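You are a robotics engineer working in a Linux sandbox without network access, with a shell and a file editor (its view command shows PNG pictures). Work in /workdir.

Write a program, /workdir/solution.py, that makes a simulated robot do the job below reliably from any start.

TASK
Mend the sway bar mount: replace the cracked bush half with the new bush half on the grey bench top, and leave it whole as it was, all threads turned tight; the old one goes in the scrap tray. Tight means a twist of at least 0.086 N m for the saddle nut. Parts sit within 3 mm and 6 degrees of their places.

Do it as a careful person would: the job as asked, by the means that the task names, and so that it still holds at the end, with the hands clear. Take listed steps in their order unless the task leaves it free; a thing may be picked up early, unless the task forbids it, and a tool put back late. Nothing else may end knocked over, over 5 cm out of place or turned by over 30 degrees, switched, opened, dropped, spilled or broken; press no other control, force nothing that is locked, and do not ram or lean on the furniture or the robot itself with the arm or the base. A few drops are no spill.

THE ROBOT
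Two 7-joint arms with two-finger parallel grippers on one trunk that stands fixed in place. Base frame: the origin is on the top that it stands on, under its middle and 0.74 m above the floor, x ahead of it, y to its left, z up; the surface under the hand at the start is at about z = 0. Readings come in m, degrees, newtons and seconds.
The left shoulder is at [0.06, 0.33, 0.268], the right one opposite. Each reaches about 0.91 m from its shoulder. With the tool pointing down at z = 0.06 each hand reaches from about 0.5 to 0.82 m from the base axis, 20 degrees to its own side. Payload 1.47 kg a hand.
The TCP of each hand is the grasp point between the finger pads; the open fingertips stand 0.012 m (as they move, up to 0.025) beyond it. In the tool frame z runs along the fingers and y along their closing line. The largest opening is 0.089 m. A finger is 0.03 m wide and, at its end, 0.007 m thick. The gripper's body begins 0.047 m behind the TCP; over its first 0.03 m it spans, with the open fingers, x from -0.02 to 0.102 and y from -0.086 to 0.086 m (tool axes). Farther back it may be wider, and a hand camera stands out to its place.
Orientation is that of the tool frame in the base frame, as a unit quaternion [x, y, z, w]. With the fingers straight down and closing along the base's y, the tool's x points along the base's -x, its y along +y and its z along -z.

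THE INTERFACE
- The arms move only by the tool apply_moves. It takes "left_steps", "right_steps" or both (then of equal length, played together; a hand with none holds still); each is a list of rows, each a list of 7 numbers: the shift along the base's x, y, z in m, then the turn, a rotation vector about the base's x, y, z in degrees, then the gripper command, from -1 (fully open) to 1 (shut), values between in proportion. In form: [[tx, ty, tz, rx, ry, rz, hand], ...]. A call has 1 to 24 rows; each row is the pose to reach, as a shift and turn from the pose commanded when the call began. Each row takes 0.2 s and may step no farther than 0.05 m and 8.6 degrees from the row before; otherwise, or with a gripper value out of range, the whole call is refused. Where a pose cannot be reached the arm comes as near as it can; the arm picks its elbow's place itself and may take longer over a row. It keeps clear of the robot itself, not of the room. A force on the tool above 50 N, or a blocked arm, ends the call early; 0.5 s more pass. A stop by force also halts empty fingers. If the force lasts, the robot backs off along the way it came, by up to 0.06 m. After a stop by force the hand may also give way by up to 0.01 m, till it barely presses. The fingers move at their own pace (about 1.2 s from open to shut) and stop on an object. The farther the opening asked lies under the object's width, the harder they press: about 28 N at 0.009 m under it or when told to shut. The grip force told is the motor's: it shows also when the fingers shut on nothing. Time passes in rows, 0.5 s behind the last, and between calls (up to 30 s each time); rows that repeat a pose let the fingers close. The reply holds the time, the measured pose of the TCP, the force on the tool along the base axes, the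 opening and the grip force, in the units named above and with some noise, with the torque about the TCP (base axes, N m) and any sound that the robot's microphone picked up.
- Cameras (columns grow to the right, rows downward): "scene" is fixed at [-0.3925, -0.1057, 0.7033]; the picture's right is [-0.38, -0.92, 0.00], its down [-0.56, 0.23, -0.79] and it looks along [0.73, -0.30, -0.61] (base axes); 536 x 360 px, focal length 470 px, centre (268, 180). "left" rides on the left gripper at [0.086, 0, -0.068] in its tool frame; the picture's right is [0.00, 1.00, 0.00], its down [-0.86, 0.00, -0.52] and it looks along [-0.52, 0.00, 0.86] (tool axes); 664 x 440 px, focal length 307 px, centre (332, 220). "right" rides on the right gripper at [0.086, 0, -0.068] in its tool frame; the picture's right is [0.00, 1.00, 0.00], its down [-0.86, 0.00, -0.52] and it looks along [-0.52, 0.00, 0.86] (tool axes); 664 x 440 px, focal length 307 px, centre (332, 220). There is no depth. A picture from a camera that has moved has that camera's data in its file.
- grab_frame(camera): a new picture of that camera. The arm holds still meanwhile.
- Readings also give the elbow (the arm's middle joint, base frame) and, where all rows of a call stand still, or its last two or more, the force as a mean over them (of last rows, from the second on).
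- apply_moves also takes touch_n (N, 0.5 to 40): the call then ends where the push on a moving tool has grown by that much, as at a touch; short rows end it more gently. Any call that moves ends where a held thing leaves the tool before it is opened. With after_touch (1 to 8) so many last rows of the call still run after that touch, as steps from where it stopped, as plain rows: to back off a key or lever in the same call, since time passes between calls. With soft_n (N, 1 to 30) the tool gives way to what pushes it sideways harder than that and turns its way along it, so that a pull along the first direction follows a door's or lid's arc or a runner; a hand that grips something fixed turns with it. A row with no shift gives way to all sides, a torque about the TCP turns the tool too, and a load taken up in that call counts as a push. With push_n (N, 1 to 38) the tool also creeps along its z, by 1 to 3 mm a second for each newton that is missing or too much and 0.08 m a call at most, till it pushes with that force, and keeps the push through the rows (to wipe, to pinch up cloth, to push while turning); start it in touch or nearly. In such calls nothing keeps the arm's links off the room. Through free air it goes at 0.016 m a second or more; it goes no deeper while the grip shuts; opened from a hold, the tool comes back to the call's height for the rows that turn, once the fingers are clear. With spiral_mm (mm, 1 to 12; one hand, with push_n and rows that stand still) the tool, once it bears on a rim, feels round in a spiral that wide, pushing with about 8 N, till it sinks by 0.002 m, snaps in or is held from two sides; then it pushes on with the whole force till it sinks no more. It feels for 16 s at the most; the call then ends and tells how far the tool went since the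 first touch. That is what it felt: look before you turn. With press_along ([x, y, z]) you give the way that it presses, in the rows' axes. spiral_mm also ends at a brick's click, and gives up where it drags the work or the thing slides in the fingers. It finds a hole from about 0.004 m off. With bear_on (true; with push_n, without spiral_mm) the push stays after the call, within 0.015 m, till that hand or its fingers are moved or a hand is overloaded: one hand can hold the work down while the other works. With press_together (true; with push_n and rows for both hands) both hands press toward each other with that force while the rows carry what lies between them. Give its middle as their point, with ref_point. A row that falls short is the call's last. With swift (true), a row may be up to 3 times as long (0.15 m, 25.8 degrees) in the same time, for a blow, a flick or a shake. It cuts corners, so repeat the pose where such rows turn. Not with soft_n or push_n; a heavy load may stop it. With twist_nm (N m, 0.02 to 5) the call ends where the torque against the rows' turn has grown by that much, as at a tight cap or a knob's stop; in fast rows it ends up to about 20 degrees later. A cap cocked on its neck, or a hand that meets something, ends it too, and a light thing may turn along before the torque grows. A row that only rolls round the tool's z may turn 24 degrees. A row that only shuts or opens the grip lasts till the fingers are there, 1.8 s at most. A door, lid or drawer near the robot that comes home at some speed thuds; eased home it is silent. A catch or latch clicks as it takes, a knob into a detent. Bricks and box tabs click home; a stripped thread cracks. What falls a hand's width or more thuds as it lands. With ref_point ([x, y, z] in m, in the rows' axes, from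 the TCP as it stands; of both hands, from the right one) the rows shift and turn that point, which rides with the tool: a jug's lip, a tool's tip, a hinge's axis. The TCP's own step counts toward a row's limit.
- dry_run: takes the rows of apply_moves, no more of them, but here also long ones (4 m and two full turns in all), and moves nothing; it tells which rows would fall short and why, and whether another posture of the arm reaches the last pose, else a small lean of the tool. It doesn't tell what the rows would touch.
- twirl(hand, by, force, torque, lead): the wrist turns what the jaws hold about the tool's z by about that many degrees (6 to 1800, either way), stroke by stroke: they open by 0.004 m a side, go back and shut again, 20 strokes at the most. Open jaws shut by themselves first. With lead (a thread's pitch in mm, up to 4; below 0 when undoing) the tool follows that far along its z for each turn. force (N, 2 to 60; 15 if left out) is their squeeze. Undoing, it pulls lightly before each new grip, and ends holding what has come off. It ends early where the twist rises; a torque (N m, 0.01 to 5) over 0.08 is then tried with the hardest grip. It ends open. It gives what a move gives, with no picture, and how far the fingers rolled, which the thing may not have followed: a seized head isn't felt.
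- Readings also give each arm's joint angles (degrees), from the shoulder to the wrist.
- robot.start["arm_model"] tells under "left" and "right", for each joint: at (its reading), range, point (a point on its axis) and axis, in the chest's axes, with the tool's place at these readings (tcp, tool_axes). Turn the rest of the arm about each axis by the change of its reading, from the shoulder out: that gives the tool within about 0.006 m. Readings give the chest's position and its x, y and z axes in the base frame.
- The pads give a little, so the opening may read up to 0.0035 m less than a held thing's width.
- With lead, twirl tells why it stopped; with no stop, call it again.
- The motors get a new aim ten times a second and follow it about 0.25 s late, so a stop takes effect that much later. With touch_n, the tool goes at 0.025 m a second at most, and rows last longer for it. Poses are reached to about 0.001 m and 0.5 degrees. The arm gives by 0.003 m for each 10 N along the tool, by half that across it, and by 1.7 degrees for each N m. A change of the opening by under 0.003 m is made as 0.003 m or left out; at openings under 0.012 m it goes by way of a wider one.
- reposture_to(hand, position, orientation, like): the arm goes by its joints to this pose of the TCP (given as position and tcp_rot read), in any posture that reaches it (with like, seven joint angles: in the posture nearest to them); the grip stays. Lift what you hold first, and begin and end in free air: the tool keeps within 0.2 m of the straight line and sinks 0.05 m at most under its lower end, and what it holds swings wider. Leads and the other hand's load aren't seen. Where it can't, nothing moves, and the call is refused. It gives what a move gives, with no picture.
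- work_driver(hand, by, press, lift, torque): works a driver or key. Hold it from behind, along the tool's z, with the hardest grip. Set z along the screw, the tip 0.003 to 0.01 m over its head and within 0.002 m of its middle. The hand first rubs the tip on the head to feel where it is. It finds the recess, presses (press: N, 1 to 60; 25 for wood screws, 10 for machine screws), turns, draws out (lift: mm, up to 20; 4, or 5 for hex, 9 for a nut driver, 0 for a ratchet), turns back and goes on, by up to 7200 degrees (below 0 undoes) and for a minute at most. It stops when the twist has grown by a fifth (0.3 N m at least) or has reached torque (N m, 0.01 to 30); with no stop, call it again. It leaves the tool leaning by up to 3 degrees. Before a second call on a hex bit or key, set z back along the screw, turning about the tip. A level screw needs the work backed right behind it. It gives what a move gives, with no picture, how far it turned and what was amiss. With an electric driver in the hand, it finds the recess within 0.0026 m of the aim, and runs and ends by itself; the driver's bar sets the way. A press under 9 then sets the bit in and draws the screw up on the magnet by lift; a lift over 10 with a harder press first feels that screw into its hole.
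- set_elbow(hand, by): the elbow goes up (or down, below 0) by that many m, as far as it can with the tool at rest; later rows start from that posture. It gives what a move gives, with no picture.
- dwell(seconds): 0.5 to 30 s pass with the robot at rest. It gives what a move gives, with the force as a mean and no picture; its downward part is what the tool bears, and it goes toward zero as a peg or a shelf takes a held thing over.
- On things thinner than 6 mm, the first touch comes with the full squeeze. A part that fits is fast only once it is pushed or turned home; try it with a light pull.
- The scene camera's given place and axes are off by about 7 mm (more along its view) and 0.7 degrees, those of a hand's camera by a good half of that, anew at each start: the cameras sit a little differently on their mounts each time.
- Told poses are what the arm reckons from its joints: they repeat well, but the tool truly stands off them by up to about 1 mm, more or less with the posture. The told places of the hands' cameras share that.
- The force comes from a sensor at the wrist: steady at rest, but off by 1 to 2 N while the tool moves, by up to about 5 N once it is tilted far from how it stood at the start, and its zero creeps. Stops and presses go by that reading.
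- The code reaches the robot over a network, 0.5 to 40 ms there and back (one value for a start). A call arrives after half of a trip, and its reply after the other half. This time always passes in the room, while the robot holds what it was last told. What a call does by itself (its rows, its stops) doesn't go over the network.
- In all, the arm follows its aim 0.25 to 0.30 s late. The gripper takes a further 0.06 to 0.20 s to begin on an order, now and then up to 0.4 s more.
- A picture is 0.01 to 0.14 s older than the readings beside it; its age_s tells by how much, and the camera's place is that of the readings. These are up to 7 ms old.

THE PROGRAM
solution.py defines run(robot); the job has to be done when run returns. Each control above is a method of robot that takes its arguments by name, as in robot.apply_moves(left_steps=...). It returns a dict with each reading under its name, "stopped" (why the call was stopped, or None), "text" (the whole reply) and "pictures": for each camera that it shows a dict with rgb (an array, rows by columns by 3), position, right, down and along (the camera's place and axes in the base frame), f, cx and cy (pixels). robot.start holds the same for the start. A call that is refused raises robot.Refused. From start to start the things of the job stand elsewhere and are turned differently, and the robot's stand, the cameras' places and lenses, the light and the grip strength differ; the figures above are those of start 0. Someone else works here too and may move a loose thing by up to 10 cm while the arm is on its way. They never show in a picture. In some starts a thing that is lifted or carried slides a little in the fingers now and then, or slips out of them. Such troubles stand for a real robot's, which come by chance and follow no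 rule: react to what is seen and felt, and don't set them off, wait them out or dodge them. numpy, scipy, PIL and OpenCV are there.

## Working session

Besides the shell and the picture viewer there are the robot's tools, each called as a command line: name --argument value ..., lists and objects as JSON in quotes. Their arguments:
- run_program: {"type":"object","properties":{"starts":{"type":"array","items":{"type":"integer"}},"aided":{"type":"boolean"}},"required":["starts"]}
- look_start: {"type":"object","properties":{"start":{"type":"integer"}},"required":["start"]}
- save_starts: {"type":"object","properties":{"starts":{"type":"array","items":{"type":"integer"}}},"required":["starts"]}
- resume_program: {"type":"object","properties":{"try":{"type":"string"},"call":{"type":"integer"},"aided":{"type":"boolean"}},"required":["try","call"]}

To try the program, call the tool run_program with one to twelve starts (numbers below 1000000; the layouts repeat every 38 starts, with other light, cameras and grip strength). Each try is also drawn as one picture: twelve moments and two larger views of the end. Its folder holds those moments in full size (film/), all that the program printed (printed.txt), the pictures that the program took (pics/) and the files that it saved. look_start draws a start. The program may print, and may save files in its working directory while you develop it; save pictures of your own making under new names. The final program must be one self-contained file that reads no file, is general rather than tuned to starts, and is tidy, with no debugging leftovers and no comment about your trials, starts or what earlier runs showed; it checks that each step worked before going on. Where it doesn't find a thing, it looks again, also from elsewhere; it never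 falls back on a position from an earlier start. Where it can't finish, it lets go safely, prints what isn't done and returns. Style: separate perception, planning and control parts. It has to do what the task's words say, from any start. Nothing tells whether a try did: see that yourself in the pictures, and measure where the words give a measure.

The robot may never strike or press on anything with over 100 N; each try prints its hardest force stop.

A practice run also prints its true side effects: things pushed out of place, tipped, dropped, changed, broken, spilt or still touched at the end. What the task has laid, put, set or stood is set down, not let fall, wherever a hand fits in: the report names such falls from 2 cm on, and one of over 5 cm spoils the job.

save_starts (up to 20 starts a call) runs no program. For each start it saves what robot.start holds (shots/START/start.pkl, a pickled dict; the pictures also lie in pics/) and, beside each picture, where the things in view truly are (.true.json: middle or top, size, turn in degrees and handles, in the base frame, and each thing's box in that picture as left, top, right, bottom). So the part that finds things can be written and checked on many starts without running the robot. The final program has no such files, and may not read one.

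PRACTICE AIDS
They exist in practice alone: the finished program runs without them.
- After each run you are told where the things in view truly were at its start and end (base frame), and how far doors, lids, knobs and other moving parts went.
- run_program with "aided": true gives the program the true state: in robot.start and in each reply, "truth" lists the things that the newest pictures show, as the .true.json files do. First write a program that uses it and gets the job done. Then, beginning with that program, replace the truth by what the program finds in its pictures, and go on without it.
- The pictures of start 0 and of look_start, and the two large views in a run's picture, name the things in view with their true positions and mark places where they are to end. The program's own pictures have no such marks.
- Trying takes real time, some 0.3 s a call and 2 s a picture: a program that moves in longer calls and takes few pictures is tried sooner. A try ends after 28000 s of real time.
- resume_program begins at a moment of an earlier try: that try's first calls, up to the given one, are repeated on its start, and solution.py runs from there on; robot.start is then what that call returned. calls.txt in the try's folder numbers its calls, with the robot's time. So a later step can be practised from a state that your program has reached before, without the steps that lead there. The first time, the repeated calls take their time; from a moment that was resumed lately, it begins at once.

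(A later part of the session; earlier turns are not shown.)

```bash
cd /workdir && cat src/d_vision.py src/e_fit.py src/ee_scene.py
```

```text
# ---------------------------------------------------------------------------- perception: pictures

BINS = 8


def unit(vectors):
    return vectors / (np.linalg.norm(vectors, axis=-1, keepdims=True) + 1e-12)


def ramp(values, low, high):
    return np.clip((values - low) / (high - low), 0, 1)


def colour_maps(rgb):
    """How much each pixel looks like each of COLOURS, with the bench taken as grey."""
    logs = np.log(cv2.GaussianBlur(rgb.astype(np.float32), (0, 0), 1.0) + 6)
    light = logs.mean(2)
    warm, yellow = logs[..., 0] - logs[..., 1], logs[..., 1] - logs[..., 2]
    plain = (light > np.percentile(light, 40)) & (np.abs(warm) < 0.35) & (np.abs(yellow) < 0.35)
    if plain.any():
        warm, yellow = warm - np.median(warm[plain]), yellow - np.median(yellow[plain])
        light = light - np.median(light[plain])
    golden = ramp(yellow, 0.2, 0.4) * ramp(yellow - warm, 0.0, 0.15)
    red = ramp(warm, 0.33, 0.5) * ramp(warm - yellow, 0.05, 0.25)
    maps = {None: 0 * light, 'red': red, 'brass': golden, 'yellow': golden * ramp(yellow, 0.5, 0.8),
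            'brown': ramp(warm, 0.04, 0.12) * (1 - red) * (1 - golden),
            'dark': ramp(-light, 0.3, 0.6) * (1 - red) * (1 - golden)}
    return np.stack([maps[colour] for colour in COLOURS]).astype(np.float32)


class Picture:
    """A picture with its camera's place, its edges and its colours."""

    def __init__(self, shot, camera_error=None, blockers=()):
        self.rgb = np.ascontiguousarray(shot['rgb'], np.uint8)
        axes = np.column_stack([shot['right'], shot['down'], shot['along']])
        self.told = pose_of(shot['position'], Rot.from_matrix(axes).as_matrix())
        self.pose = self.told if camera_error is None else self.told @ camera_error
        self.focal = float(shot['f'])
        self.centre = np.array([shot['cx'], shot['cy']]) - 0.5
        self.size = np.array(self.rgb.shape[1::-1])
        self.blockers = list(blockers)
        self.colours = colour_maps(self.rgb)
        shade = cv2.GaussianBlur(np.sqrt(self.rgb.astype(np.float32) + 8), (0, 0), 0.8)
        self.slopes = [cv2.Sobel(shade, cv2.CV_32F, *way, scale=0.125) for way in ((1, 0), (0, 1))]
        self.grain = max(0.02, float(np.median(np.hypot(*self.slopes).mean(2))))
        self.gaps = self.edge_distances()

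    @property
    def eye(self):
        return self.pose[:3, 3]

    def edge_distances(self):
        """For each direction of an edge, how far each pixel is from such an edge."""
        sx, sy = self.slopes
        xx, xy, yy = (sx * sx).mean(2), (sx * sy).mean(2), (sy * sy).mean(2)
        angle = 0.5 * np.arctan2(2 * xy, xx - yy)
        strength = 1000 * np.sqrt(xx + yy)
        low = 1000 * max(0.06, 2.2 * self.grain)
        self.edges = cv2.Canny((strength * np.cos(angle)).astype(np.int16),
                               (strength * np.sin(angle)).astype(np.int16), low, 2 * low, L2gradient=True) > 0
        way = angle / np.pi * BINS
        return np.stack([cv2.distanceTransform((~self.edges | (np.abs(wrap(way - k, BINS)) > 1.1)).astype(np.uint8),
                                               cv2.DIST_L2, 3) for k in range(BINS)])

    def project(self, points):
        local = (points - self.eye) @ self.pose[:3, :3]
        return self.centre + self.focal * local[..., :2] / np.maximum(local[..., 2:], 1e-3)

    def on_level(self, pixels, z):
        """Where the rays through these pixels meet a level plane."""
        flat = (np.asarray(pixels) - self.centre) / self.focal
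        rays = np.concatenate([flat, np.ones_like(flat[..., :1])], -1) @ self.pose[:3, :3].T
        return self.eye + rays * (z - self.eye[2]) / np.minimum(rays[..., 2:], -1e-3)

    def read(self, layers, layer, pixels):
        column, row = np.moveaxis(np.clip(pixels + 0.5, 0, self.size - 1).astype(int), -1, 0)
        return layers[layer, row, column]

    def shows(self, points, bodies=()):
        """Which points are in the picture and behind none of these (shape, pose) pairs or the fingers."""
        pixels = self.project(points)
        seen = ((pixels > 2) & (pixels < self.size - 3)).all(1)
        for shape, pose in list(bodies) + self.blockers:
            back = np.linalg.inv(pose)
            starts, eye = placed(back, points[seen]), placed(back, self.eye)
            share = np.clip((starts * (starts - eye)).sum(1) / ((starts - eye) ** 2).sum(1), 0, 1)
            near = np.linalg.norm(starts + share[:, None] * (eye - starts), axis=1) < shape.radius
            if near.any():
                seen[np.flatnonzero(seen)[near]] = ~shape.meets(starts[near], eye)
        return seen

    def outline(self, shape, pose, others=()):
        """The points of a shape's edges that should show, and the edges' directions."""
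        points = placed(pose, shape.edges[:, 0])
        way, first, second = np.moveaxis(shape.edges[:, 1:] @ pose[:3, :3].T, 1, 0)
        sight = unit(self.eye - points)
        fronts = ((first * sight).sum(1) > 0).astype(int) + ((second * sight).sum(1) > 0)
        keep = ((fronts == 1) | (fronts == 2) & shape.sharp) & (np.abs((way * sight).sum(1)) < 0.95)
        lifted = points + 8e-4 * sight + 1.5e-4 * (first + second)
        keep[keep] = self.shows(lifted[keep], [(shape, pose), *others])
        return points[keep], way[keep]

    def surface(self, shape, pose, others=()):
        """The points of a shape's coloured faces that should show, and their colours."""
        points, normals = placed(pose, shape.faces[:, 0]), shape.faces[:, 1] @ pose[:3, :3].T
        keep = ((normals * unit(self.eye - points)).sum(1) > 0.25) & (shape.colours > 0)
        keep[keep] = self.shows((points + 4e-4 * normals)[keep], [(shape, pose), *others])
        return points[keep], shape.colours[keep]

    def across(self, points, ways):
        """The pixels of edge points and the picture's directions across those edges."""
        pixels = self.project(points)
        return pixels, unit(self.project(points + 1e-4 * ways) - pixels)[..., ::-1] * [1, -1]

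    def edge_gaps(self, pixels, normals):
        bins = np.round(np.arctan2(normals[..., 1], normals[..., 0]) / np.pi * BINS).astype(int) % BINS
        return self.read(self.gaps, bins, pixels)

    def match(self, points, ways, reach):
        """Looks across each edge point for the picture's edge, up to reach pixels away.

        Gives how far off it is, how that changes with the point's place, and how sure it is.
        """
        pixels, normals = self.across(points, ways)
        steps = np.arange(-math.ceil(reach) - 1, math.ceil(reach) + 1.1, 0.5)
        track = (pixels[:, None] + steps[:, None] * normals[:, None]).astype(np.float32)
        slope = 0
        for aside in (-1, 0, 1):
            line = track + (aside * normals[:, None, ::-1] * [1, -1]).astype(np.float32)
            for k in (0, 1):
                taken = cv2.remap(self.slopes[k], line, None, cv2.INTER_CUBIC, borderMode=cv2.BORDER_REPLICATE)
                slope = slope + taken * normals[:, k, None, None] / 3
        strength = np.sqrt((slope ** 2).mean(2))
        before, here, after = strength[:, :-2], strength[:, 1:-1], strength[:, 2:]
        sure = (here >= before) * (here > after) * ramp(here, 1.5 * self.grain, 0.2 + 2 * self.grain)
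        best = np.arange(len(points)), (sure * (1 + 0.3 * here) * np.exp(-(steps[1:-1] / reach) ** 2)).argmax(1)
        bend = np.minimum(before[best] - 2 * here[best] + after[best], -1e-6)
        offsets = steps[1:-1][best[1]] + np.clip(0.25 * (before[best] - after[best]) / bend, -0.25, 0.25)
        depths = (points - self.eye) @ self.pose[:3, 2]
        inward = -(normals * (pixels - self.centre)).sum(1) / self.focal
        pulls = np.column_stack([normals, inward]) @ self.pose[:3, :3].T * (self.focal / depths)[:, None]
        return offsets, pulls, sure[best] / (1 + (2.5 * offsets / reach) ** 2) ** 2
# ---------------------------------------------------------------------------- perception: poses

SURE = 0.55  # the least score of a true sighting
LYING = np.array([0.01, 0.01, 2e-4, 0.002, 0.002, 0.2])  # how far a pose may shift and turn in a fit
ROLLING = np.array([0.01, 0.01, 2e-4, 0.002, 0.1, 0.2])
LOOSE = np.array([0.01, 0.01, 0.01, 0.2, 0.2, 0.2])


class Sighting(NamedTuple):
    pose: np.ndarray
    edges: float           # the share of its edges that show where they should
    colour: float          # the share of its faces that have their colour
    count: int             # how many edge points were in view
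    firmness: np.ndarray   # how well shifts and turns are fixed: the inverse of their covariance

    @property
    def score(self):
        return (self.edges + 0.5 * self.colour) / 1.5 * min(1.0, self.count / 60)


def difference(first, second):
    """The shift and turn (radians) from one pose to another, as nudged takes them."""
    return np.concatenate([second[:3, 3] - first[:3, 3], np.radians(turn_between(first, second))])


def agreement(shape, pose, pictures, others, shifts, tolerance, most=200):
    """For each shift of the pose: how well edges and colours agree, and how many edge points show."""
    edges, colours = [], []
    for picture in pictures:
        points, ways = picture.outline(shape, pose, others)
        if len(points) < 5:
            continue
        skip = 1 + len(points) // most
        pixels = max(1.3, tolerance * picture.focal / np.linalg.norm(points.mean(0) - picture.eye))
        normals = picture.across(points[::skip], ways[::skip])[1]
        gaps = picture.edge_gaps(picture.project(points[::skip] + shifts[:, None]), normals)
        edges.append((np.exp(-0.5 * (gaps / pixels) ** 2).sum(1) * skip, gaps.shape[1] * skip))
        points, layers = picture.surface(shape, pose, others)
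        skip = 1 + len(points) // most
        hits = picture.read(picture.colours, layers[::skip], picture.project(points[::skip] + shifts[:, None]))
        colours.append((hits.sum(1) * skip, hits.shape[1] * skip))
    count, coloured = (sum(n for _, n in pairs) for pairs in (edges, colours))
    edge = sum((hit for hit, _ in edges), np.zeros(len(shifts))) / max(count, 1)
    return edge, sum(hit for hit, _ in colours) / coloured if coloured else edge, count


def refine(shape, pose, pictures, others, slack, axes=UPRIGHT, reach=6.0):
    """Draws a pose onto the pictures' edges. Slack is how far it may shift and turn along the given axes."""
    both = np.kron(np.eye(2), axes)
    first, prior = pose, both @ np.diag(slack ** -2.0) @ both.T
    for pixels in np.geomspace(reach, 2.0, 4):
        outlines = [(picture, *picture.outline(shape, pose, others)) for picture in pictures]
        start = pose
        for _ in range(5):
            firmness, drive = np.zeros((6, 6)), -prior @ difference(first, pose)
            since = pose @ np.linalg.inv(start)
            for picture, points, ways in outlines:
                if len(points):
                    points = placed(since, points)
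                    offsets, pulls, weights = picture.match(points, ways @ since[:3, :3].T, pixels)
                    rows = np.hstack([pulls, np.cross(points - pose[:3, 3], pulls)])
                    firmness += rows.T @ (rows * weights[:, None]) * 0.5
                    drive += rows.T @ (weights * offsets) * 0.5
            step = np.linalg.solve(firmness + prior, drive)
            pose = nudged(pose, step)
            if np.linalg.norm(step[:3]) + shape.radius * np.linalg.norm(step[3:]) < 1e-4:
                break
    edges, colour, count = agreement(shape, pose, pictures, others, np.zeros((1, 3)), 0.0, 1000)
    return Sighting(pose, edges[0], colour[0], count, firmness)


def lattice(extents, step, axes=UPRIGHT):
    """Shifts along the axes, up to these extents either way."""
    runs = [np.arange(-round(extent / step), round(extent / step) + 1) * step for extent in extents]
    return np.stack(np.meshgrid(*runs), -1).reshape(-1, 3) @ axes.T


def search(shape, guesses, pictures, others, shifts, step, slack, axes=UPRIGHT, tries=4):
    """The best sighting near any of the guessed poses."""
    ranked = []
    for guess in guesses:
        edges, colour, count = agreement(shape, guess, pictures, others, shifts, 0.7 * step)
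        scores = (edges + 0.5 * colour) * min(1.0, count / 60)
        ranked.append((scores.max(), pose_of(guess[:3, 3] + shifts[scores.argmax()], guess[:3, :3])))
    ranked.sort(key=lambda entry: -entry[0])
    scale = max(picture.focal / np.linalg.norm(ranked[0][1][:3, 3] - picture.eye) for picture in pictures)
    reach = float(np.clip(1.2 * step * scale, 3.0, 10.0))
    return max((refine(shape, pose, pictures, others, slack, axes, reach) for _, pose in ranked[:tries]),
               key=lambda sighting: sighting.score)


def swung(shape, pose, axis, angles):
    """The pose turned about the thing's middle by each of these angles."""
    middle = placed(pose, shape.middle)
    turns = [Rot.from_rotvec(np.radians(angle) * axis).as_matrix() for angle in angles]
    return [pose_of(middle + turn @ (pose[:3, 3] - middle), turn @ pose[:3, :3]) for turn in turns]


def search_step(shape):
    return float(np.clip(shape.radius / 14, 0.0012, 0.006))


def find_near(kind, guess, pictures, others, slack=LYING, extent=0.006):
    """The thing where it is expected, give or take a little."""
    step = search_step(kind.shape)
    angles = range(-30, 30, 10) if kind is NUT else (0, -5, 5)
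    guesses = swung(kind.shape, guess, UP, angles)
    axes = turned('z', bearing(guess[:, 0]))
    return search(kind.shape, guesses, pictures, others, lattice((extent, extent, 0), step), step, slack, axes, 2)


def find_on_stud(seat, pictures, others):
    """A nut at any height on its stud."""
    guesses = swung(NUT.shape, seat, UP, range(-30, 30, 10))
    shifts = lattice((0.001, 0.001, 0.005), 0.001) + 0.004 * UP
    slack = np.array([6e-4, 6e-4, 0.004, 0.002, 0.002, 0.2])
    rough = search(NUT.shape, guesses, pictures, others, shifts, 0.001, slack, tries=2).pose
    centred = pose_of(at_height(seat[:3, 3], rough[2, 3]), rough[:3, :3])
    return refine(NUT.shape, centred, pictures, others, slack, reach=4.0)


def find_held(shape, guess, picture, others):
    """The thing between the fingers, where it may have slid and swivelled.

    One picture does not tell a small thing's depth and tilt, so those are left as they are thought to be.
    """
    axes, step = picture.tool[:3, :3], search_step(shape)
    firm = search(shape, [guess], [picture], others, lattice((0.003, 0, 0), step, axes), step,
                  np.array([0.002, 5e-4, 2e-4, 0.01, 0.01, 0.02]), axes)
    if shape.radius < 0.02:
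        angles, extents, slack = (0, -15, 15, -30, 30), (0.012, 0, 0), [0.003, 5e-4, 2e-4, 0.01, 0.01, 0.02]
    else:
        angles, extents, slack = range(-35, 36, 5), (0.012, 0, 0.012), [0.006, 5e-4, 0.004, 0.02, 0.2, 0.02]
    slid = search(shape, swung(shape, guess, axes[:, 1], angles), [picture], others, lattice(extents, step, axes),
                  step, np.array(slack), axes, 3)
    return slid if slid.score > firm.score + (0.12 if shape.radius < 0.02 else 0.03) else firm


def covered(picture, bodies):
    """The pixels that these bodies or the fingers may fill."""
    mask = np.zeros(picture.rgb.shape[:2], np.uint8)
    outlines = [(shape.corners, pose) for shape, pose in bodies]
    outlines += [(prism.corners(), pose) for shape, pose in picture.blockers for prism in shape.prisms]
    for corners, pose in outlines:
        points = placed(pose, corners)
        ahead = (points - picture.eye) @ picture.pose[:3, 2] > 0.01
        if ahead.sum() > 2:
            cv2.fillConvexPoly(mask, cv2.convexHull(picture.project(points[ahead]).astype(np.int32)), 1)
    return cv2.dilate(mask, np.ones((5, 5), np.uint8)) > 0


def likely_places(kind, pictures, masks, centre, extent, count):
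    """Places on the bench where the thing's colour, or for a grey thing edges, gather."""
    cell = 0.003
    grid = lattice((extent, extent, 0), cell) + at_height(centre, np.ptp(kind.shape.corners[:, 2]) * 0.6)
    side = round(math.sqrt(len(grid)))
    total, views = np.zeros(len(grid)), np.zeros(len(grid))
    for picture in pictures:
        if kind.colour:
            evidence = picture.colours[COLOURS.index(kind.colour)]
        else:
            plain = cv2.dilate(picture.colours[1:5].max(0), np.ones((5, 5), np.uint8)) < 0.7
            evidence = cv2.dilate(picture.edges.astype(np.float32), np.ones((3, 3), np.uint8)) * plain
        pixels = picture.project(grid)
        seen = ((pixels > 0) & (pixels < picture.size - 1)).all(1)
        seen &= ~picture.read(covered(picture, masks)[None], 0, pixels)
        total += seen * picture.read(evidence[None], 0, pixels)
        views += seen
    density = (total / np.maximum(views, 1)).reshape(side, side)
    width = min(kind.shape.radius, 0.06) / cell
    density = ndimage.gaussian_filter(density, 0.4 * width) - ndimage.gaussian_filter(density, 1.2 * width)
    peaks = np.flatnonzero((density == ndimage.maximum_filter(density, 5)) & (density > 0.03))
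    return [at_height(grid[k], 0) for k in peaks[np.argsort(-density.flat[peaks])][:count]]


def find_lying(kind, pictures, others, places):
    """The best sighting of the thing, turned any way, near one of these places on a level surface."""
    shape, step = kind.shape, 1.3 * search_step(kind.shape)
    shifts = lattice((0.4 * shape.radius + 0.004, 0.4 * shape.radius + 0.004, 0), step)
    sightings = []
    for place in places:
        near = [picture for picture in pictures if picture.shows(place[None] + 0.02 * UP)[0]]
        guesses = []
        for rest in kind.rests:
            period = 360 // sum(abs((rest @ twin @ rest.T)[2, 2] - 1) < 1e-3 for twin in kind.twins)
            guesses += [shape.resting(place, turned('z', yaw) @ rest) for yaw in range(0, period, 12)]
        if near:
            sightings.append(search(shape, guesses, near, others, shifts, step, LYING))
    return max(sightings, key=lambda sighting: sighting.score, default=None)


def find_leaflet(pictures, mount, others):
    """The leaflet stands beyond the mount and faces it, roughly."""
    shape = KINDS['leaflet'].shape
    guesses = [mount @ pose_of((x, y, 0), turned('z', yaw))
               for x in (-0.24, -0.08, 0.08, 0.24) for y in (0.22, 0.38) for yaw in range(-32, 33, 4)]
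    shifts = lattice((0.084, 0.084, 0), 0.012, mount[:3, :3])
    return search(shape, guesses, pictures, others, shifts, 0.012, LYING * [3, 3, 10, 3, 3, 1], tries=6)


def calibrate(views, mount, camera_error):
    """The mount's pose and the hand camera's error that best explain (picture, sighting) pairs."""
    spreads = np.array([0.02, 0.02, 0.001, 0.002, 0.002, 0.2] + [0.004] * 3 + [0.008] * 3)
    wobble = np.diag(np.array([1.5e-4] * 3 + [0.0015] * 3) ** 2)
    roots = [np.linalg.cholesky(np.linalg.inv(np.linalg.inv(seen.firmness + np.eye(6)) + wobble)).T
             for _, seen in views]
    level = pose_of(at_height(mount[:3, 3], 0), turned('z', bearing(mount[:, 0])))

    def unpack(values):
        return nudged(level, values[:6] * spreads[:6]), nudged(np.eye(4), values[6:] * spreads[6:])

    def errors(values):
        pose, error = unpack(values)
        return np.concatenate([values] + [
            root @ difference(seen.pose, picture.pose @ np.linalg.inv(picture.told @ error) @ pose)
            for (picture, seen), root in zip(views, roots)])

    first = np.concatenate([np.zeros(6), difference(np.eye(4), camera_error)]) / spreads
    return unpack(least_squares(errors, first, loss='soft_l1', f_scale=3.0).x)
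# ---------------------------------------------------------------------------- perception: the scene

class Scene:
    """Where the things are, as last seen or put."""

    def __init__(self, posts):
        self.posts = posts
        self.poses = {}
        self.seats = dict(SEATS)
        self.camera_error = np.eye(4)

    def bodies(self, *but):
        return [(KINDS[name].shape, pose) for name, pose in self.poses.items() if name not in but]

    def clutter(self, *but):
        return self.bodies(*but) + [(POST, pose_of(post)) for post in self.posts]

    def seat(self, name):
        return self.poses['stand'] @ self.seats[name]

    def middle(self, name):
        return placed(self.poses[name], KINDS[name].shape.middle)

    def is_over_tray(self, point):
        offset = placed(np.linalg.inv(self.poses['tray']), point)
        return abs(offset[0]) < 0.065 and abs(offset[1]) < 0.05

    def is_seated(self, name):
        shift, turn = misfit(KINDS[name], self.poses[name], self.seat(name))
        return shift < 0.0025 and turn < 5

    def is_on_stud(self, name):
        return name in NUTS and bool(np.linalg.norm((self.poses[name] - self.seat(name))[:2, 3]) < 0.003)

    def set_mount(self, pose):
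        self.poses.update({name: pose @ SEATS[name] for name in FITTED})

    def survey(self, pictures, centre, extent):
        """Looks for the mount and the things around it. Gives the names of those not found."""
        self.poses = {}
        mount = find_lying(WHOLE_MOUNT, pictures, [], likely_places(WHOLE_MOUNT, pictures, [], centre, extent, 5))
        note('mount', mount)
        if not mount or mount.score < SURE - 0.05:
            return ['mount']
        self.set_mount(nearest_twin(WHOLE_MOUNT, mount.pose, pose_of((0, 0, 0), turned('z', -90))))
        others = ['leaflet', 'tray', 'new half']
        for name in others:
            if name == 'leaflet':
                seen = find_leaflet(pictures, self.poses['stand'], self.bodies())
            else:
                places = likely_places(KINDS[name], pictures, self.clutter(), centre, extent, 4)
                seen = find_lying(KINDS[name], pictures, self.bodies(), places)
            note(name, seen)
            if seen and seen.score > SURE:
                self.poses[name] = seen.pose
        return [name for name in others if name not in self.poses]

    def calibrate(self, pictures):
        """Sets the mount's pose and the camera's error from close views of the whole mount."""
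        others = self.bodies(*FITTED)
        mount, views = self.poses['stand'], []
        for index in 2 * list(range(len(pictures))):
            picture = pictures[index]
            picture.pose = picture.told @ self.camera_error
            seen = find_near(WHOLE_MOUNT, mount, [picture], others, LOOSE, 0.012)
            note('view', seen)
            views = [view for view in views if view[0] is not picture] + [(picture, seen)] * bool(seen.score > SURE)
            if views:
                mount, self.camera_error = calibrate(views, mount, self.camera_error)
        self.set_mount(mount)
        return len(views) >= 3

    def check(self, name, pictures, *but):
        """Fits a thing where it is thought to be. Tells whether it is there."""
        others = self.bodies(name, *but)
        if self.is_on_stud(name):
            seen = find_on_stud(self.seat(name), pictures, others)
        else:
            seen = find_near(KINDS[name], self.poses[name], pictures, others, ROLLING if name == 'bar' else LYING)
        note(name, seen)
        if seen.score > SURE:
            self.poses[name] = seen.pose
        return seen.score > SURE

    def search(self, name, pictures, extent):
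        """Looks for a thing that is not where it was thought to be. Tells whether it is found."""
        kind, others = KINDS[name], self.bodies(name)
        places = likely_places(kind, pictures, self.clutter(name, 'tray'), self.middle(name), extent, 6)
        if name != 'tray':
            places = [place + TRAY_FLOOR * UP * self.is_over_tray(place) for place in places]
        found = [find_lying(kind, pictures, others, places)]
        if name in NUTS:
            found.append(find_on_stud(self.seat(name), pictures, others))
        elif name in SEATS:
            found.append(find_near(kind, self.seat(name), pictures, others, ROLLING))
        found = [seen for seen in found if seen and seen.score > SURE]
        if found:
            seen = max(found, key=lambda sighting: sighting.score)
            note('found ' + name, seen)
            self.poses[name] = nearest_twin(kind, seen.pose, self.poses[name])
        return bool(found)

    def mount_offset(self, picture, held):
        """The move that takes the mount, as it is known, to where this picture shows it."""
        names = [name for name in SEATS if name != held and self.is_seated(name)]
        back = np.linalg.inv(self.poses['stand'])
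        whole = Assembly([(KINDS[name].shape, back @ self.poses[name]) for name in names])
        slack = np.array([1e-3, 1e-3, 2e-4, 0.002, 0.002, 0.005])
        seen = refine(whole, self.poses['stand'], [picture], self.bodies(*names), slack, reach=4.0)
        note('stand', seen)
        return seen.pose @ back if seen.score > SURE - 0.1 else np.eye(4)
```

```bash
cd /workdir && cat src/f_plan.py src/ff_moves.py src/g_arm.py
```

```text
# ---------------------------------------------------------------------------- planning: paths

def tool_yaw(pose):
    """The yaw of a tool that points more or less down, taken from its closing line."""
    return bearing(pose[:3, 1]) + 90


def raised(pose, by):
    return pose_of(pose[:3, 3] + by * UP, pose[:3, :3])


def spun(pose, pivot, angle):
    """A pose turned about the plumb line through a point."""
    return pose_of(pivot, turned('z', angle)) @ pose_of(-pivot) @ pose


def sweep(pose, pivot, angle, step=24.0, rise=0.0):
    """The poses after this one on a screw about the plumb line through a point."""
    shares = np.linspace(0, 1, 1 + math.ceil(abs(angle) / step))[1:]
    return [raised(spun(pose, pivot, share * angle), share * rise) for share in shares]


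def rolled(tool, angle):
    """A tool pose turned about the tool's own axis, anticlockwise as seen from above."""
    return tool @ pose_of((0, 0, 0), turned('z', -angle))


def rolling(tool, angle, step=24.0):
    return [rolled(tool, part) for part in np.linspace(0, angle, 1 + math.ceil(abs(angle) / step - 1e-6))[1:]]


def between(first, second, share):
    return nudged(first, share * difference(first, second))


def filled(poses, step, angle):
    """The poses after the first, with as many in between as keep the steps this small."""
    rows = []
    for first, second in zip(poses, poses[1:]):
        change = difference(first, second)
        count = max(1, math.ceil(max(np.linalg.norm(change[:3]) / step, math.degrees(np.linalg.norm(change[3:])) / angle)))
        rows += [between(first, second, (k + 1) / count) for k in range(count)]
    return rows


def thinned(poses, most=24):
    """The few poses after the first that trace the same path."""
    poses = list(poses)
    while len(poses) > 2:
        points = np.array([pose[:3, 3] for pose in poses])
        frames = Rot.from_matrix(np.array([pose[:3, :3] for pose in poses]))
        chords = points[2:] - points[:-2]
        shares = ((points[1:-1] - points[:-2]) * chords).sum(1) / ((chords ** 2).sum(1) + 1e-12)
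        bends = np.linalg.norm(points[:-2] + np.clip(shares, 0, 1)[:, None] * chords - points[1:-1], axis=1)
        turns = (frames[2:] * frames[:-2].inv()).magnitude()
        losses = bends + 0.002 * turns + (turns > 1.6)
        if len(poses) <= most + 1 and losses.min() > 0.002:
            break
        del poses[1 + losses.argmin()]
    return poses[1:]


def hand_balls(opening):
    """Balls (x, y, z, radius) in the tool's frame that hold the fingers, the gripper, its camera and the wrist."""
    tip, side = tip_reach(opening) - 0.004, opening / 2 + 0.004
    balls = [(x, way * side, tip, 0.005) for x in (-0.012, 0, 0.012) for way in (-1, 1)]
    balls += [(0, way * (side + 0.008), tip - 0.03, 0.016) for way in (-1, 1)]
    balls += [(0, y, -0.066, 0.024) for y in (-0.064, -0.03, 0, 0.03, 0.064)]
    balls += [(0.085, y, z, 0.024) for y in (-0.025, 0.025) for z in (-0.068, -0.1)]
    return np.array(balls + [(0, 0, -0.12, 0.055), (0, 0, -0.19, 0.06), (0, 0, -0.26, 0.07)])


def shape_balls(shape, pose):
    points = placed(pose, np.vstack([shape.corners, shape.faces[::5, 0]]))
    return np.column_stack([points, np.zeros(len(points))])


def lifts_needed(poses, balls, bodies, margin):
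    """How far each pose has to be raised for its balls to pass over the bench and the bodies' hulls by a margin."""
    points = np.array([placed(pose, balls[:, :3]) for pose in poses])
    lifts = (balls[:, 3] + margin - points[..., 2]).max(1)
    for shape, pose in bodies:
        near = np.linalg.norm((points - pose[:3, 3])[..., :2], axis=2) < shape.radius + balls[:, 3] + 2 * margin
        normals = shape.planes[:, :3] @ pose[:3, :3].T
        room = (np.broadcast_to(balls[:, 3], near.shape)[near] + margin)[:, None] - shape.planes[:, 3] \
            - (points[near] - pose[:3, 3]) @ normals.T
        slopes = np.where(np.abs(normals[:, 2]) < 1e-4, 1e-4, normals[:, 2])
        top = np.where(slopes > 0, room / slopes, np.inf).min(1)
        bottom = np.where(slopes < 0, room / slopes, -np.inf).max(1)
        needs = np.full(near.shape, -np.inf)
        needs[near] = np.where(top > bottom, top, -np.inf)
        lifts = np.maximum(lifts, needs.max(1))
    return lifts


def ground_tracks(column, start, goal):
    """Ways over the bench from one point to another that keep off the arm's own column."""
    (near, first), (far, last) = [(np.linalg.norm((p - column)[:2]), bearing(p - column)) for p in (start, goal)]
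    last = first + wrap(last - first)
    corners = [[]]
    if abs(last - first) > 10:
        corners += [[(radius, first), (radius, last)] for radius in (min(near, far), max(near, far), 0.19, 0.3)]
    for via in corners:
        stops = np.array([(near, first), *via, (far, last)])
        track = [stops[0]]
        for a, b in zip(stops, stops[1:]):
            length = math.hypot(b[0] - a[0], math.radians(b[1] - a[1]) * max(a[0], b[0]))
            track += list(np.linspace(a, b, 1 + math.ceil(length / 0.012))[1:])
        yield np.array(track)


def level_route(arm, start, wound, goal, track):
    """Poses along a track that roll the hand the way that unwinds it."""
    roll = arm.mirror * (arm.strain(goal) - wound)
    count = max(len(track), 2 + int(abs(roll) / 8))
    shares = np.linspace(0, 1, count)
    radii, bearings = (np.interp(shares, np.linspace(0, 1, len(track)), track[:, k]) for k in (0, 1))
    leans = [pose_of((0, 0, pose[2, 3]), pointing_down(tool_yaw(pose)).T @ pose[:3, :3]) for pose in (start, goal)]
    route = []
    for share, radius, azimuth in zip(shares, radii, bearings):
        lean = between(*leans, share)
        yaw = tool_yaw(start) + azimuth - bearings[0] + share * roll
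        route.append(pose_of(arm.column + radius * heading(azimuth) + lean[:3, 3], pointing_down(yaw) @ lean[:3, :3]))
    return route


def routes(arm, start, wound, goal, needs, posts=(), berth=0.0):
    """Paths from one tool pose to above another, the best first.

    Needs tells how far poses have to be raised. The paths keep a berth from the posts, or what their ends have.
    """
    found = []
    for track in ground_tracks(arm.column, start[:3, 3], goal[:3, 3]):
        route = level_route(arm, start, wound, goal, track)
        gaps = [np.linalg.norm([pose[:2, 3] - post[:2] for pose in route], axis=1) for post in posts]
        if all(gap.min() > min(berth, gap[0], gap[-1]) - 0.003 for gap in gaps):
            lifts = ndimage.maximum_filter1d(np.maximum(needs(route), 0), 3)
            found.append((lifts.max() + 0.002 * len(track), [raised(pose, lift) for pose, lift in zip(route, lifts)]))
    return [route for _, route in sorted(found, key=lambda entry: entry[0])]
# ---------------------------------------------------------------------------- planning: moves

STROKE = 120.0  # degrees that a nut is turned in one grip


class Hold(NamedTuple):
    name: str
    grip: Grip
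    pose: np.ndarray  # the part's pose in the tool's frame
    squash: float = 1.0  # the share of its width that is left

    @property
    def gape(self):
        """The opening that frees the part."""
        return min(FULL_OPENING, self.grip.width + 0.015)

    def tool_for(self, pose):
        return pose @ np.linalg.inv(self.pose)


class Planner:
    """Chooses grips, places and paths that are clear of the scene and that the arm can follow."""

    def __init__(self, arm, scene):
        self.arm, self.scene = arm, scene

    def effort(self, tool):
        lean = math.degrees(math.acos(np.clip(-tool[2, 2], -1, 1)))
        return (self.arm.strain(tool) / 90) ** 2 + lean / 45

    def crowding(self, tool, hold):
        """How far the hand would have to be raised there to be clear of all but its part."""
        pieces = [(piece, pose) for shape, pose in self.scene.bodies(hold.name) for piece in shape.pieces]
        balls = np.vstack([hand_balls(width) for width in (hold.gape, hold.grip.width, hold.grip.width * hold.squash)])
        return lifts_needed([tool], balls, pieces, 0.0005)[0]

    def grasps(self, name):
        """The clear ways to grip a part where it is, as (cost, tool pose, hold)."""
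        pose, found = self.scene.poses[name], []
        for rank, grip in enumerate(KINDS[name].grips):
            closing = pose[:3, :3] @ grip.axis
            if abs(closing[2]) > 0.6:
                continue
            down = unit(closing * closing[2] - UP)
            for side, lean in itertools.product((closing, -closing), (0, -30, 30, -60)):
                frame = np.column_stack([np.cross(side, down), side, down]) @ turned('y', lean)
                tool = pose_of(self.scene.middle(name) + frame[:, 2] * (grip.depth - tip_reach(grip.width)), frame)
                lift = max(0, self.crowding(tool, Hold(name, grip, None)))
                if lift < max(0.001, 0.8 * grip.depth):
                    tool = raised(tool, lift)
                    cost = self.effort(tool) + 100 * lift + (0 if KINDS[name] is NUT else rank)
                    found.append((cost, tool, Hold(name, grip, np.linalg.inv(tool) @ pose)))
        return sorted(found, key=lambda entry: entry[0])

    def on_seat(self, hold):
        """The tool poses that seat a held part, as (cost, pose). An old part goes back as it was."""
        kind, found = KINDS[hold.name], []
        for rank, twin in enumerate(kind.twins):
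            tool = hold.tool_for(self.scene.seat(hold.name) @ pose_of((0, 0, 0), twin))
            upright = tool[2, 2] < -math.cos(math.radians(12 if kind is NUT else 35))
            lift = max(0, self.crowding(tool, hold))
            if upright and (lift < 0.002 or hold.grip is BY_THE_RIMS and lift < 0.018):
                tool = raised(tool, lift)
                if hold.name == 'new half' and hold.grip is not BY_THE_RIMS:
                    continue
                if kind is not NUT:
                    found.append((self.effort(tool) + 2 * (rank > 0 and hold.name in FITTED), tool))
                else:
                    found.append((self.effort(tool) + self.effort(spun(tool, tool[:3, 3], -STROKE)), tool))
        return sorted(found, key=lambda entry: entry[0])

    def lying_frames(self, hold):
        """Tool frames in which a held part rests on a level surface, as (cost, frame)."""
        kind, options = KINDS[hold.name], []
        for rest, twin in itertools.product(kind.rests, kind.twins):
            frame = rest @ twin @ hold.pose[:3, :3].T
            if frame[2, 2] < -0.4 and abs(frame[2, 1]) < 0.35 and frame[2, 0] > -0.6:
                upset = 1 - (rest @ twin)[2] @ SEATS[hold.name][2, :3]
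                options.append((4 * upset * (hold.name != 'cracked half') + 2 * frame[2, 2] + 2, frame))
        if not options:
            return []
        cost, frame = min(options, key=lambda entry: entry[0])
        return [(cost, turned('z', yaw) @ frame) for yaw in range(0, 360, 20)]

    def in_tray(self, hold):
        floor = self.scene.poses['tray'][:3, 3] + TRAY_FLOOR * UP
        tools = [hold.tool_for(KINDS[hold.name].shape.resting(floor, frame @ hold.pose[:3, :3]))
                 for _, frame in self.lying_frames(hold)]
        return sorted([(self.effort(tool), tool) for tool in tools], key=lambda entry: entry[0])[:8:2]

    def on_bench(self, hold):
        """Tool poses that lay a held part on a free spot, where its best grip is easy, as (cost, pose)."""
        kind, scene = KINDS[hold.name], self.scene
        room = BenchRoom(scene, hold.name)
        spots = lattice((0.3, 0.3, 0), 0.015) + at_height(scene.middle(hold.name), 0)
        offsets = spots - self.arm.column
        radii, azimuths = np.linalg.norm(offsets, axis=1), np.degrees(np.arctan2(offsets[:, 1], offsets[:, 0]))
        awkward = 8 * np.linalg.norm(spots - at_height(scene.middle(hold.name), 0), axis=1) \
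            + 25 * (np.maximum(0.23 - radii, 0) + np.maximum(radii - 0.44, 0)) \
            + 25 * np.maximum(0.22 - np.linalg.norm(spots[:, None] - scene.posts, axis=2).min(1), 0)
        options = []
        for cost, frame in self.lying_frames(hold):
            pose = kind.shape.resting(np.zeros(3), frame @ hold.pose[:3, :3])
            free = room.at(spots[:, None] + shape_balls(kind.shape, pose)[:, :3]).min(1)
            strain = self.arm.strain_of(tool_yaw(frame), azimuths)
            best = wrap(self.arm.strain_of(bearing(pose[:3, :3] @ kind.grips[0].axis) + 90, azimuths), 180)
            costs = cost + awkward + (strain / 90) ** 2 + (best / 90) ** 2 + 30 * np.maximum(0.04 - free, 0)
            options += [(costs[k], pose_of(spots[k]) @ hold.tool_for(pose)) for k in np.flatnonzero(free > 0.027)]
        found = []
        for cost, tool in sorted(options, key=lambda entry: entry[0])[:1500]:
            if all(np.linalg.norm(tool[:3, 3] - other[:3, 3]) > 0.05 for _, other in found) \
                    and self.crowding(tool, hold) < 0.001:
                found.append((cost, tool))
                if len(found) == 5:
                    break
        return found

    def free_routes(self, goal):
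        """Paths of the empty hand to above a pose."""
        balls, bodies = hand_balls(self.arm.asked), self.scene.bodies()

        def needs(poses):
            return np.maximum(lifts_needed(poses, balls, bodies, 0.022), lifts_needed(poses, balls, [], 0.06))
        return routes(self.arm, self.arm.aim, self.arm.wound, goal, needs)

    def laden_routes(self, start, wound, goal, hold):
        """Paths to above a pose on which a held part just clears what it passes."""
        shape, bodies = KINDS[hold.name].shape, self.scene.bodies(hold.name)
        load, hand = shape_balls(shape, hold.pose), hand_balls(hold.grip.width)

        def needs(poses):
            return np.maximum(lifts_needed(poses, load, bodies, 0.01), lifts_needed(poses, hand, bodies, 0.01))
        return routes(self.arm, start, wound, goal, needs, self.scene.posts, POST_RADIUS + shape.radius + 0.01)

    def route_to(self, goal, beyond=()):
        """A path of the empty hand to above a pose, from which it can go on through further poses."""
        return next((route for route in self.free_routes(goal)[:3] if self.arm.can_follow(route + list(beyond))), None)

    def delivery(self, hold, places, start, wound, before=()):
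        """The first of the places that a held part can be brought to, and the path to above it."""
        for _, place in places[:5]:
            beyond = [place] + sweep(place, place[:3, 3], -STROKE) * self.is_on_stud(hold, place)
            for route in self.laden_routes(start, wound, place, hold)[:2]:
                if self.arm.can_follow(list(before) + route + beyond):
                    return place, route
        return None

    def is_on_stud(self, hold, tool):
        return hold.name in NUTS and bool((tool @ hold.pose)[2, 3] > 0.04)

    def transfer(self, name, places_for):
        """A grasp from which a part can be brought to one of its places: the tool pose, the hold and the path there."""
        options = []
        for cost, tool, hold in self.grasps(name)[:12]:
            places = places_for(hold)
            if places:
                options.append((cost + places[0][0], tool, hold, places))
        for _, tool, hold, places in sorted(options, key=lambda entry: entry[0])[:5]:
            route = self.route_to(tool, [tool])
            if route and self.delivery(hold, places, tool, self.arm.strain(tool), route + [tool]):
                return tool, hold, route
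        return None

    def wrenching(self, name, turn):
        """A grasp of a nut on its stud from which it can be turned so far."""
        options = [(self.effort(tool) + self.effort(spun(tool, tool[:3, 3], turn)), tool, hold)
                   for _, tool, hold in self.grasps(name) if tool[2, 2] < -0.99]
        for _, tool, hold in sorted(options, key=lambda entry: entry[0]):
            route = self.route_to(tool, [tool] + sweep(tool, tool[:3, 3], turn))
            if route:
                return tool, hold, route
        return None


class BenchRoom:
    """How far points of the bench are from the things on it and from the rim of where it is known to be."""
    CELL = 0.004

    def __init__(self, scene, but):
        self.back = np.linalg.inv(scene.poses['stand'])
        prints = [placed(self.back @ pose, shape.corners)[:, :2] for shape, pose in scene.clutter(but)]
        known = np.vstack(prints + [[(-0.42, 0), (0.42, 0)]])
        self.low = known.min(0) + 0.04
        size = (known.max(0) - 0.02 - self.low) / self.CELL
        free = np.zeros(size[::-1].astype(int), np.uint8)
        free[1:-1, 1:-1] = 1
        for corners in prints:
            cv2.fillConvexPoly(free, cv2.convexHull(np.round((corners - self.low) / self.CELL).astype(np.int32)), 0)
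        self.gaps = cv2.distanceTransform(free, cv2.DIST_L2, 5) * self.CELL

    def at(self, points):
        cells = np.round((placed(self.back, points)[..., :2] - self.low) / self.CELL).astype(int)
        cells = np.clip(cells, 0, np.array(self.gaps.shape[::-1]) - 1)
        return self.gaps[cells[..., 1], cells[..., 0]]
# ---------------------------------------------------------------------------- control: one arm

POSTURES = {  # joint angles for a hand straight ahead, and the hand's easiest yaw off its bearing
    'plain': ([0, -25, 0, 100, 0, 80, 0], 0.0),
    'tucked': ([93, -35, -68, 128, 145, -71, -116], -60.0),
}


class Arm:
    """Moves one arm through tool poses and keeps its readings."""

    def __init__(self, robot, side):
        self.robot, self.side = robot, side
        self.mirror = 1 if side == 'right' else -1
        self.reply = robot.start
        shoulder = np.add(robot.start['arm_model'][side]['point'][0], robot.start['chest position'])
        self.column = at_height(shoulder, 0)
        self.posture = 'plain'
        self.aim = self.pose
        self.asked = FULL_OPENING
        self.camera_mounts = []

    def reading(self, name):
        return self.reply[f'{self.side}_{name}']

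    @property
    def pose(self):
        return pose_of(self.reading('position'), Rot.from_quat(self.reading('tcp_rot')).as_matrix())

    @property
    def force(self):
        return np.array(self.reply.get(f'{self.side}_mean force', self.reading('force')))

    @property
    def twist(self):
        return self.reading('wrist_torque')[2]

    @property
    def opening(self):
        return self.reading('opening')

    @property
    def wound(self):
        """How far the hand is rolled from its easiest yaw, unwrapped by the last joint."""
        guess = -self.reading('joint angles')[6] - (70 if self.posture == 'tucked' else 0)
        return guess + wrap(self.strain(self.aim) - guess)

    def strain_of(self, yaw, azimuth):
        """How far a yaw of the hand is from the easiest one at an azimuth, counted as for the right arm."""
        return wrap(self.mirror * (yaw - azimuth) - POSTURES[self.posture][1])

    def strain(self, pose):
        return self.strain_of(tool_yaw(pose), bearing(pose[:3, 3] - self.column))

    def rows(self, poses, openings=None):
        rows, last = [], np.zeros(3)
        for pose, opening in zip(poses, openings or [self.asked] * len(poses)):
            turn = turn_between(self.aim, pose)
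            last = min(turn, turn - 360 * unit(turn), key=lambda way: np.linalg.norm(way - last))
            grip = np.clip(1 - 2 * opening / FULL_OPENING, -1, 1)
            rows.append([float(value) for value in (*(pose[:3, 3] - self.aim[:3, 3]), *last, grip)])
        return rows

    def can_follow(self, poses):
        try:
            reply = self.robot.dry_run(**{f'{self.side}_steps': self.rows(thinned([self.aim] + list(poses)))})
        except self.robot.Refused:
            return False
        return 'fall short' not in reply['text']

    def play(self, poses, openings=None, **options):
        """One call, one row for each pose. Tells how it ended."""
        self.reply = self.robot.apply_moves(**{f'{self.side}_steps': self.rows(poses, openings)}, **options)
        self.asked = openings[-1] if openings else self.asked
        stopped = self.reply['stopped']
        if stopped:
            signs = {'left the tool': 'lost', 'as much as was asked': 'touch', 'torque grew': 'twist'}
            outcome = next((word for sign, word in signs.items() if sign in stopped), 'blocked')
        else:
            outcome = 'short' if any('out of reach' in key for key in self.reply) else 'done'
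        self.aim = poses[-1] if outcome == 'done' else self.pose
        return outcome

    def follow(self, poses, step=0.03, **options):
        """Goes through these poses in rows of this length at most."""
        rows = filled([self.aim] + list(poses), step, 8.0)
        for first in range(0, len(rows), 20):
            outcome = self.play(rows[first:first + 20], **options)
            if outcome != 'done':
                return outcome
        return 'done'

    def open_to(self, opening):
        return self.play([self.aim], [opening])

    def settle(self):
        """Stands still for a steady force reading."""
        self.play([self.aim] * 3)
        return self.force

    def change_posture(self, posture, pose):
        like = list(POSTURES[posture][0])
        like[0] += self.mirror * bearing(pose[:3, 3] - self.column)
        try:
            self.reply = self.robot.reposture_to(
                hand=self.side, position=pose[:3, 3].tolist(),
                orientation=Rot.from_matrix(pose[:3, :3]).as_quat().tolist(), like=[float(q) for q in like])
        except self.robot.Refused:
            return False
        self.aim = self.pose
        self.posture = 'tucked' if self.reading('joint angles')[5] < 0 else 'plain'
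        return self.posture == posture

    def picture(self, camera_error=None, shot=None):
        """A picture of the hand's camera, with the tool's pose at that moment."""
        shot = shot or self.robot.grab_frame(camera=self.side)['pictures'][self.side]
        picture = Picture(shot, camera_error)
        self.camera_mounts.append(np.linalg.inv(picture.told) @ self.pose)
        first = self.camera_mounts[0]
        picture.tool = picture.told @ nudged(first, np.mean([difference(first, m) for m in self.camera_mounts], 0))
        picture.blockers = [(finger_shape(self.opening), picture.tool)]
        return picture
```

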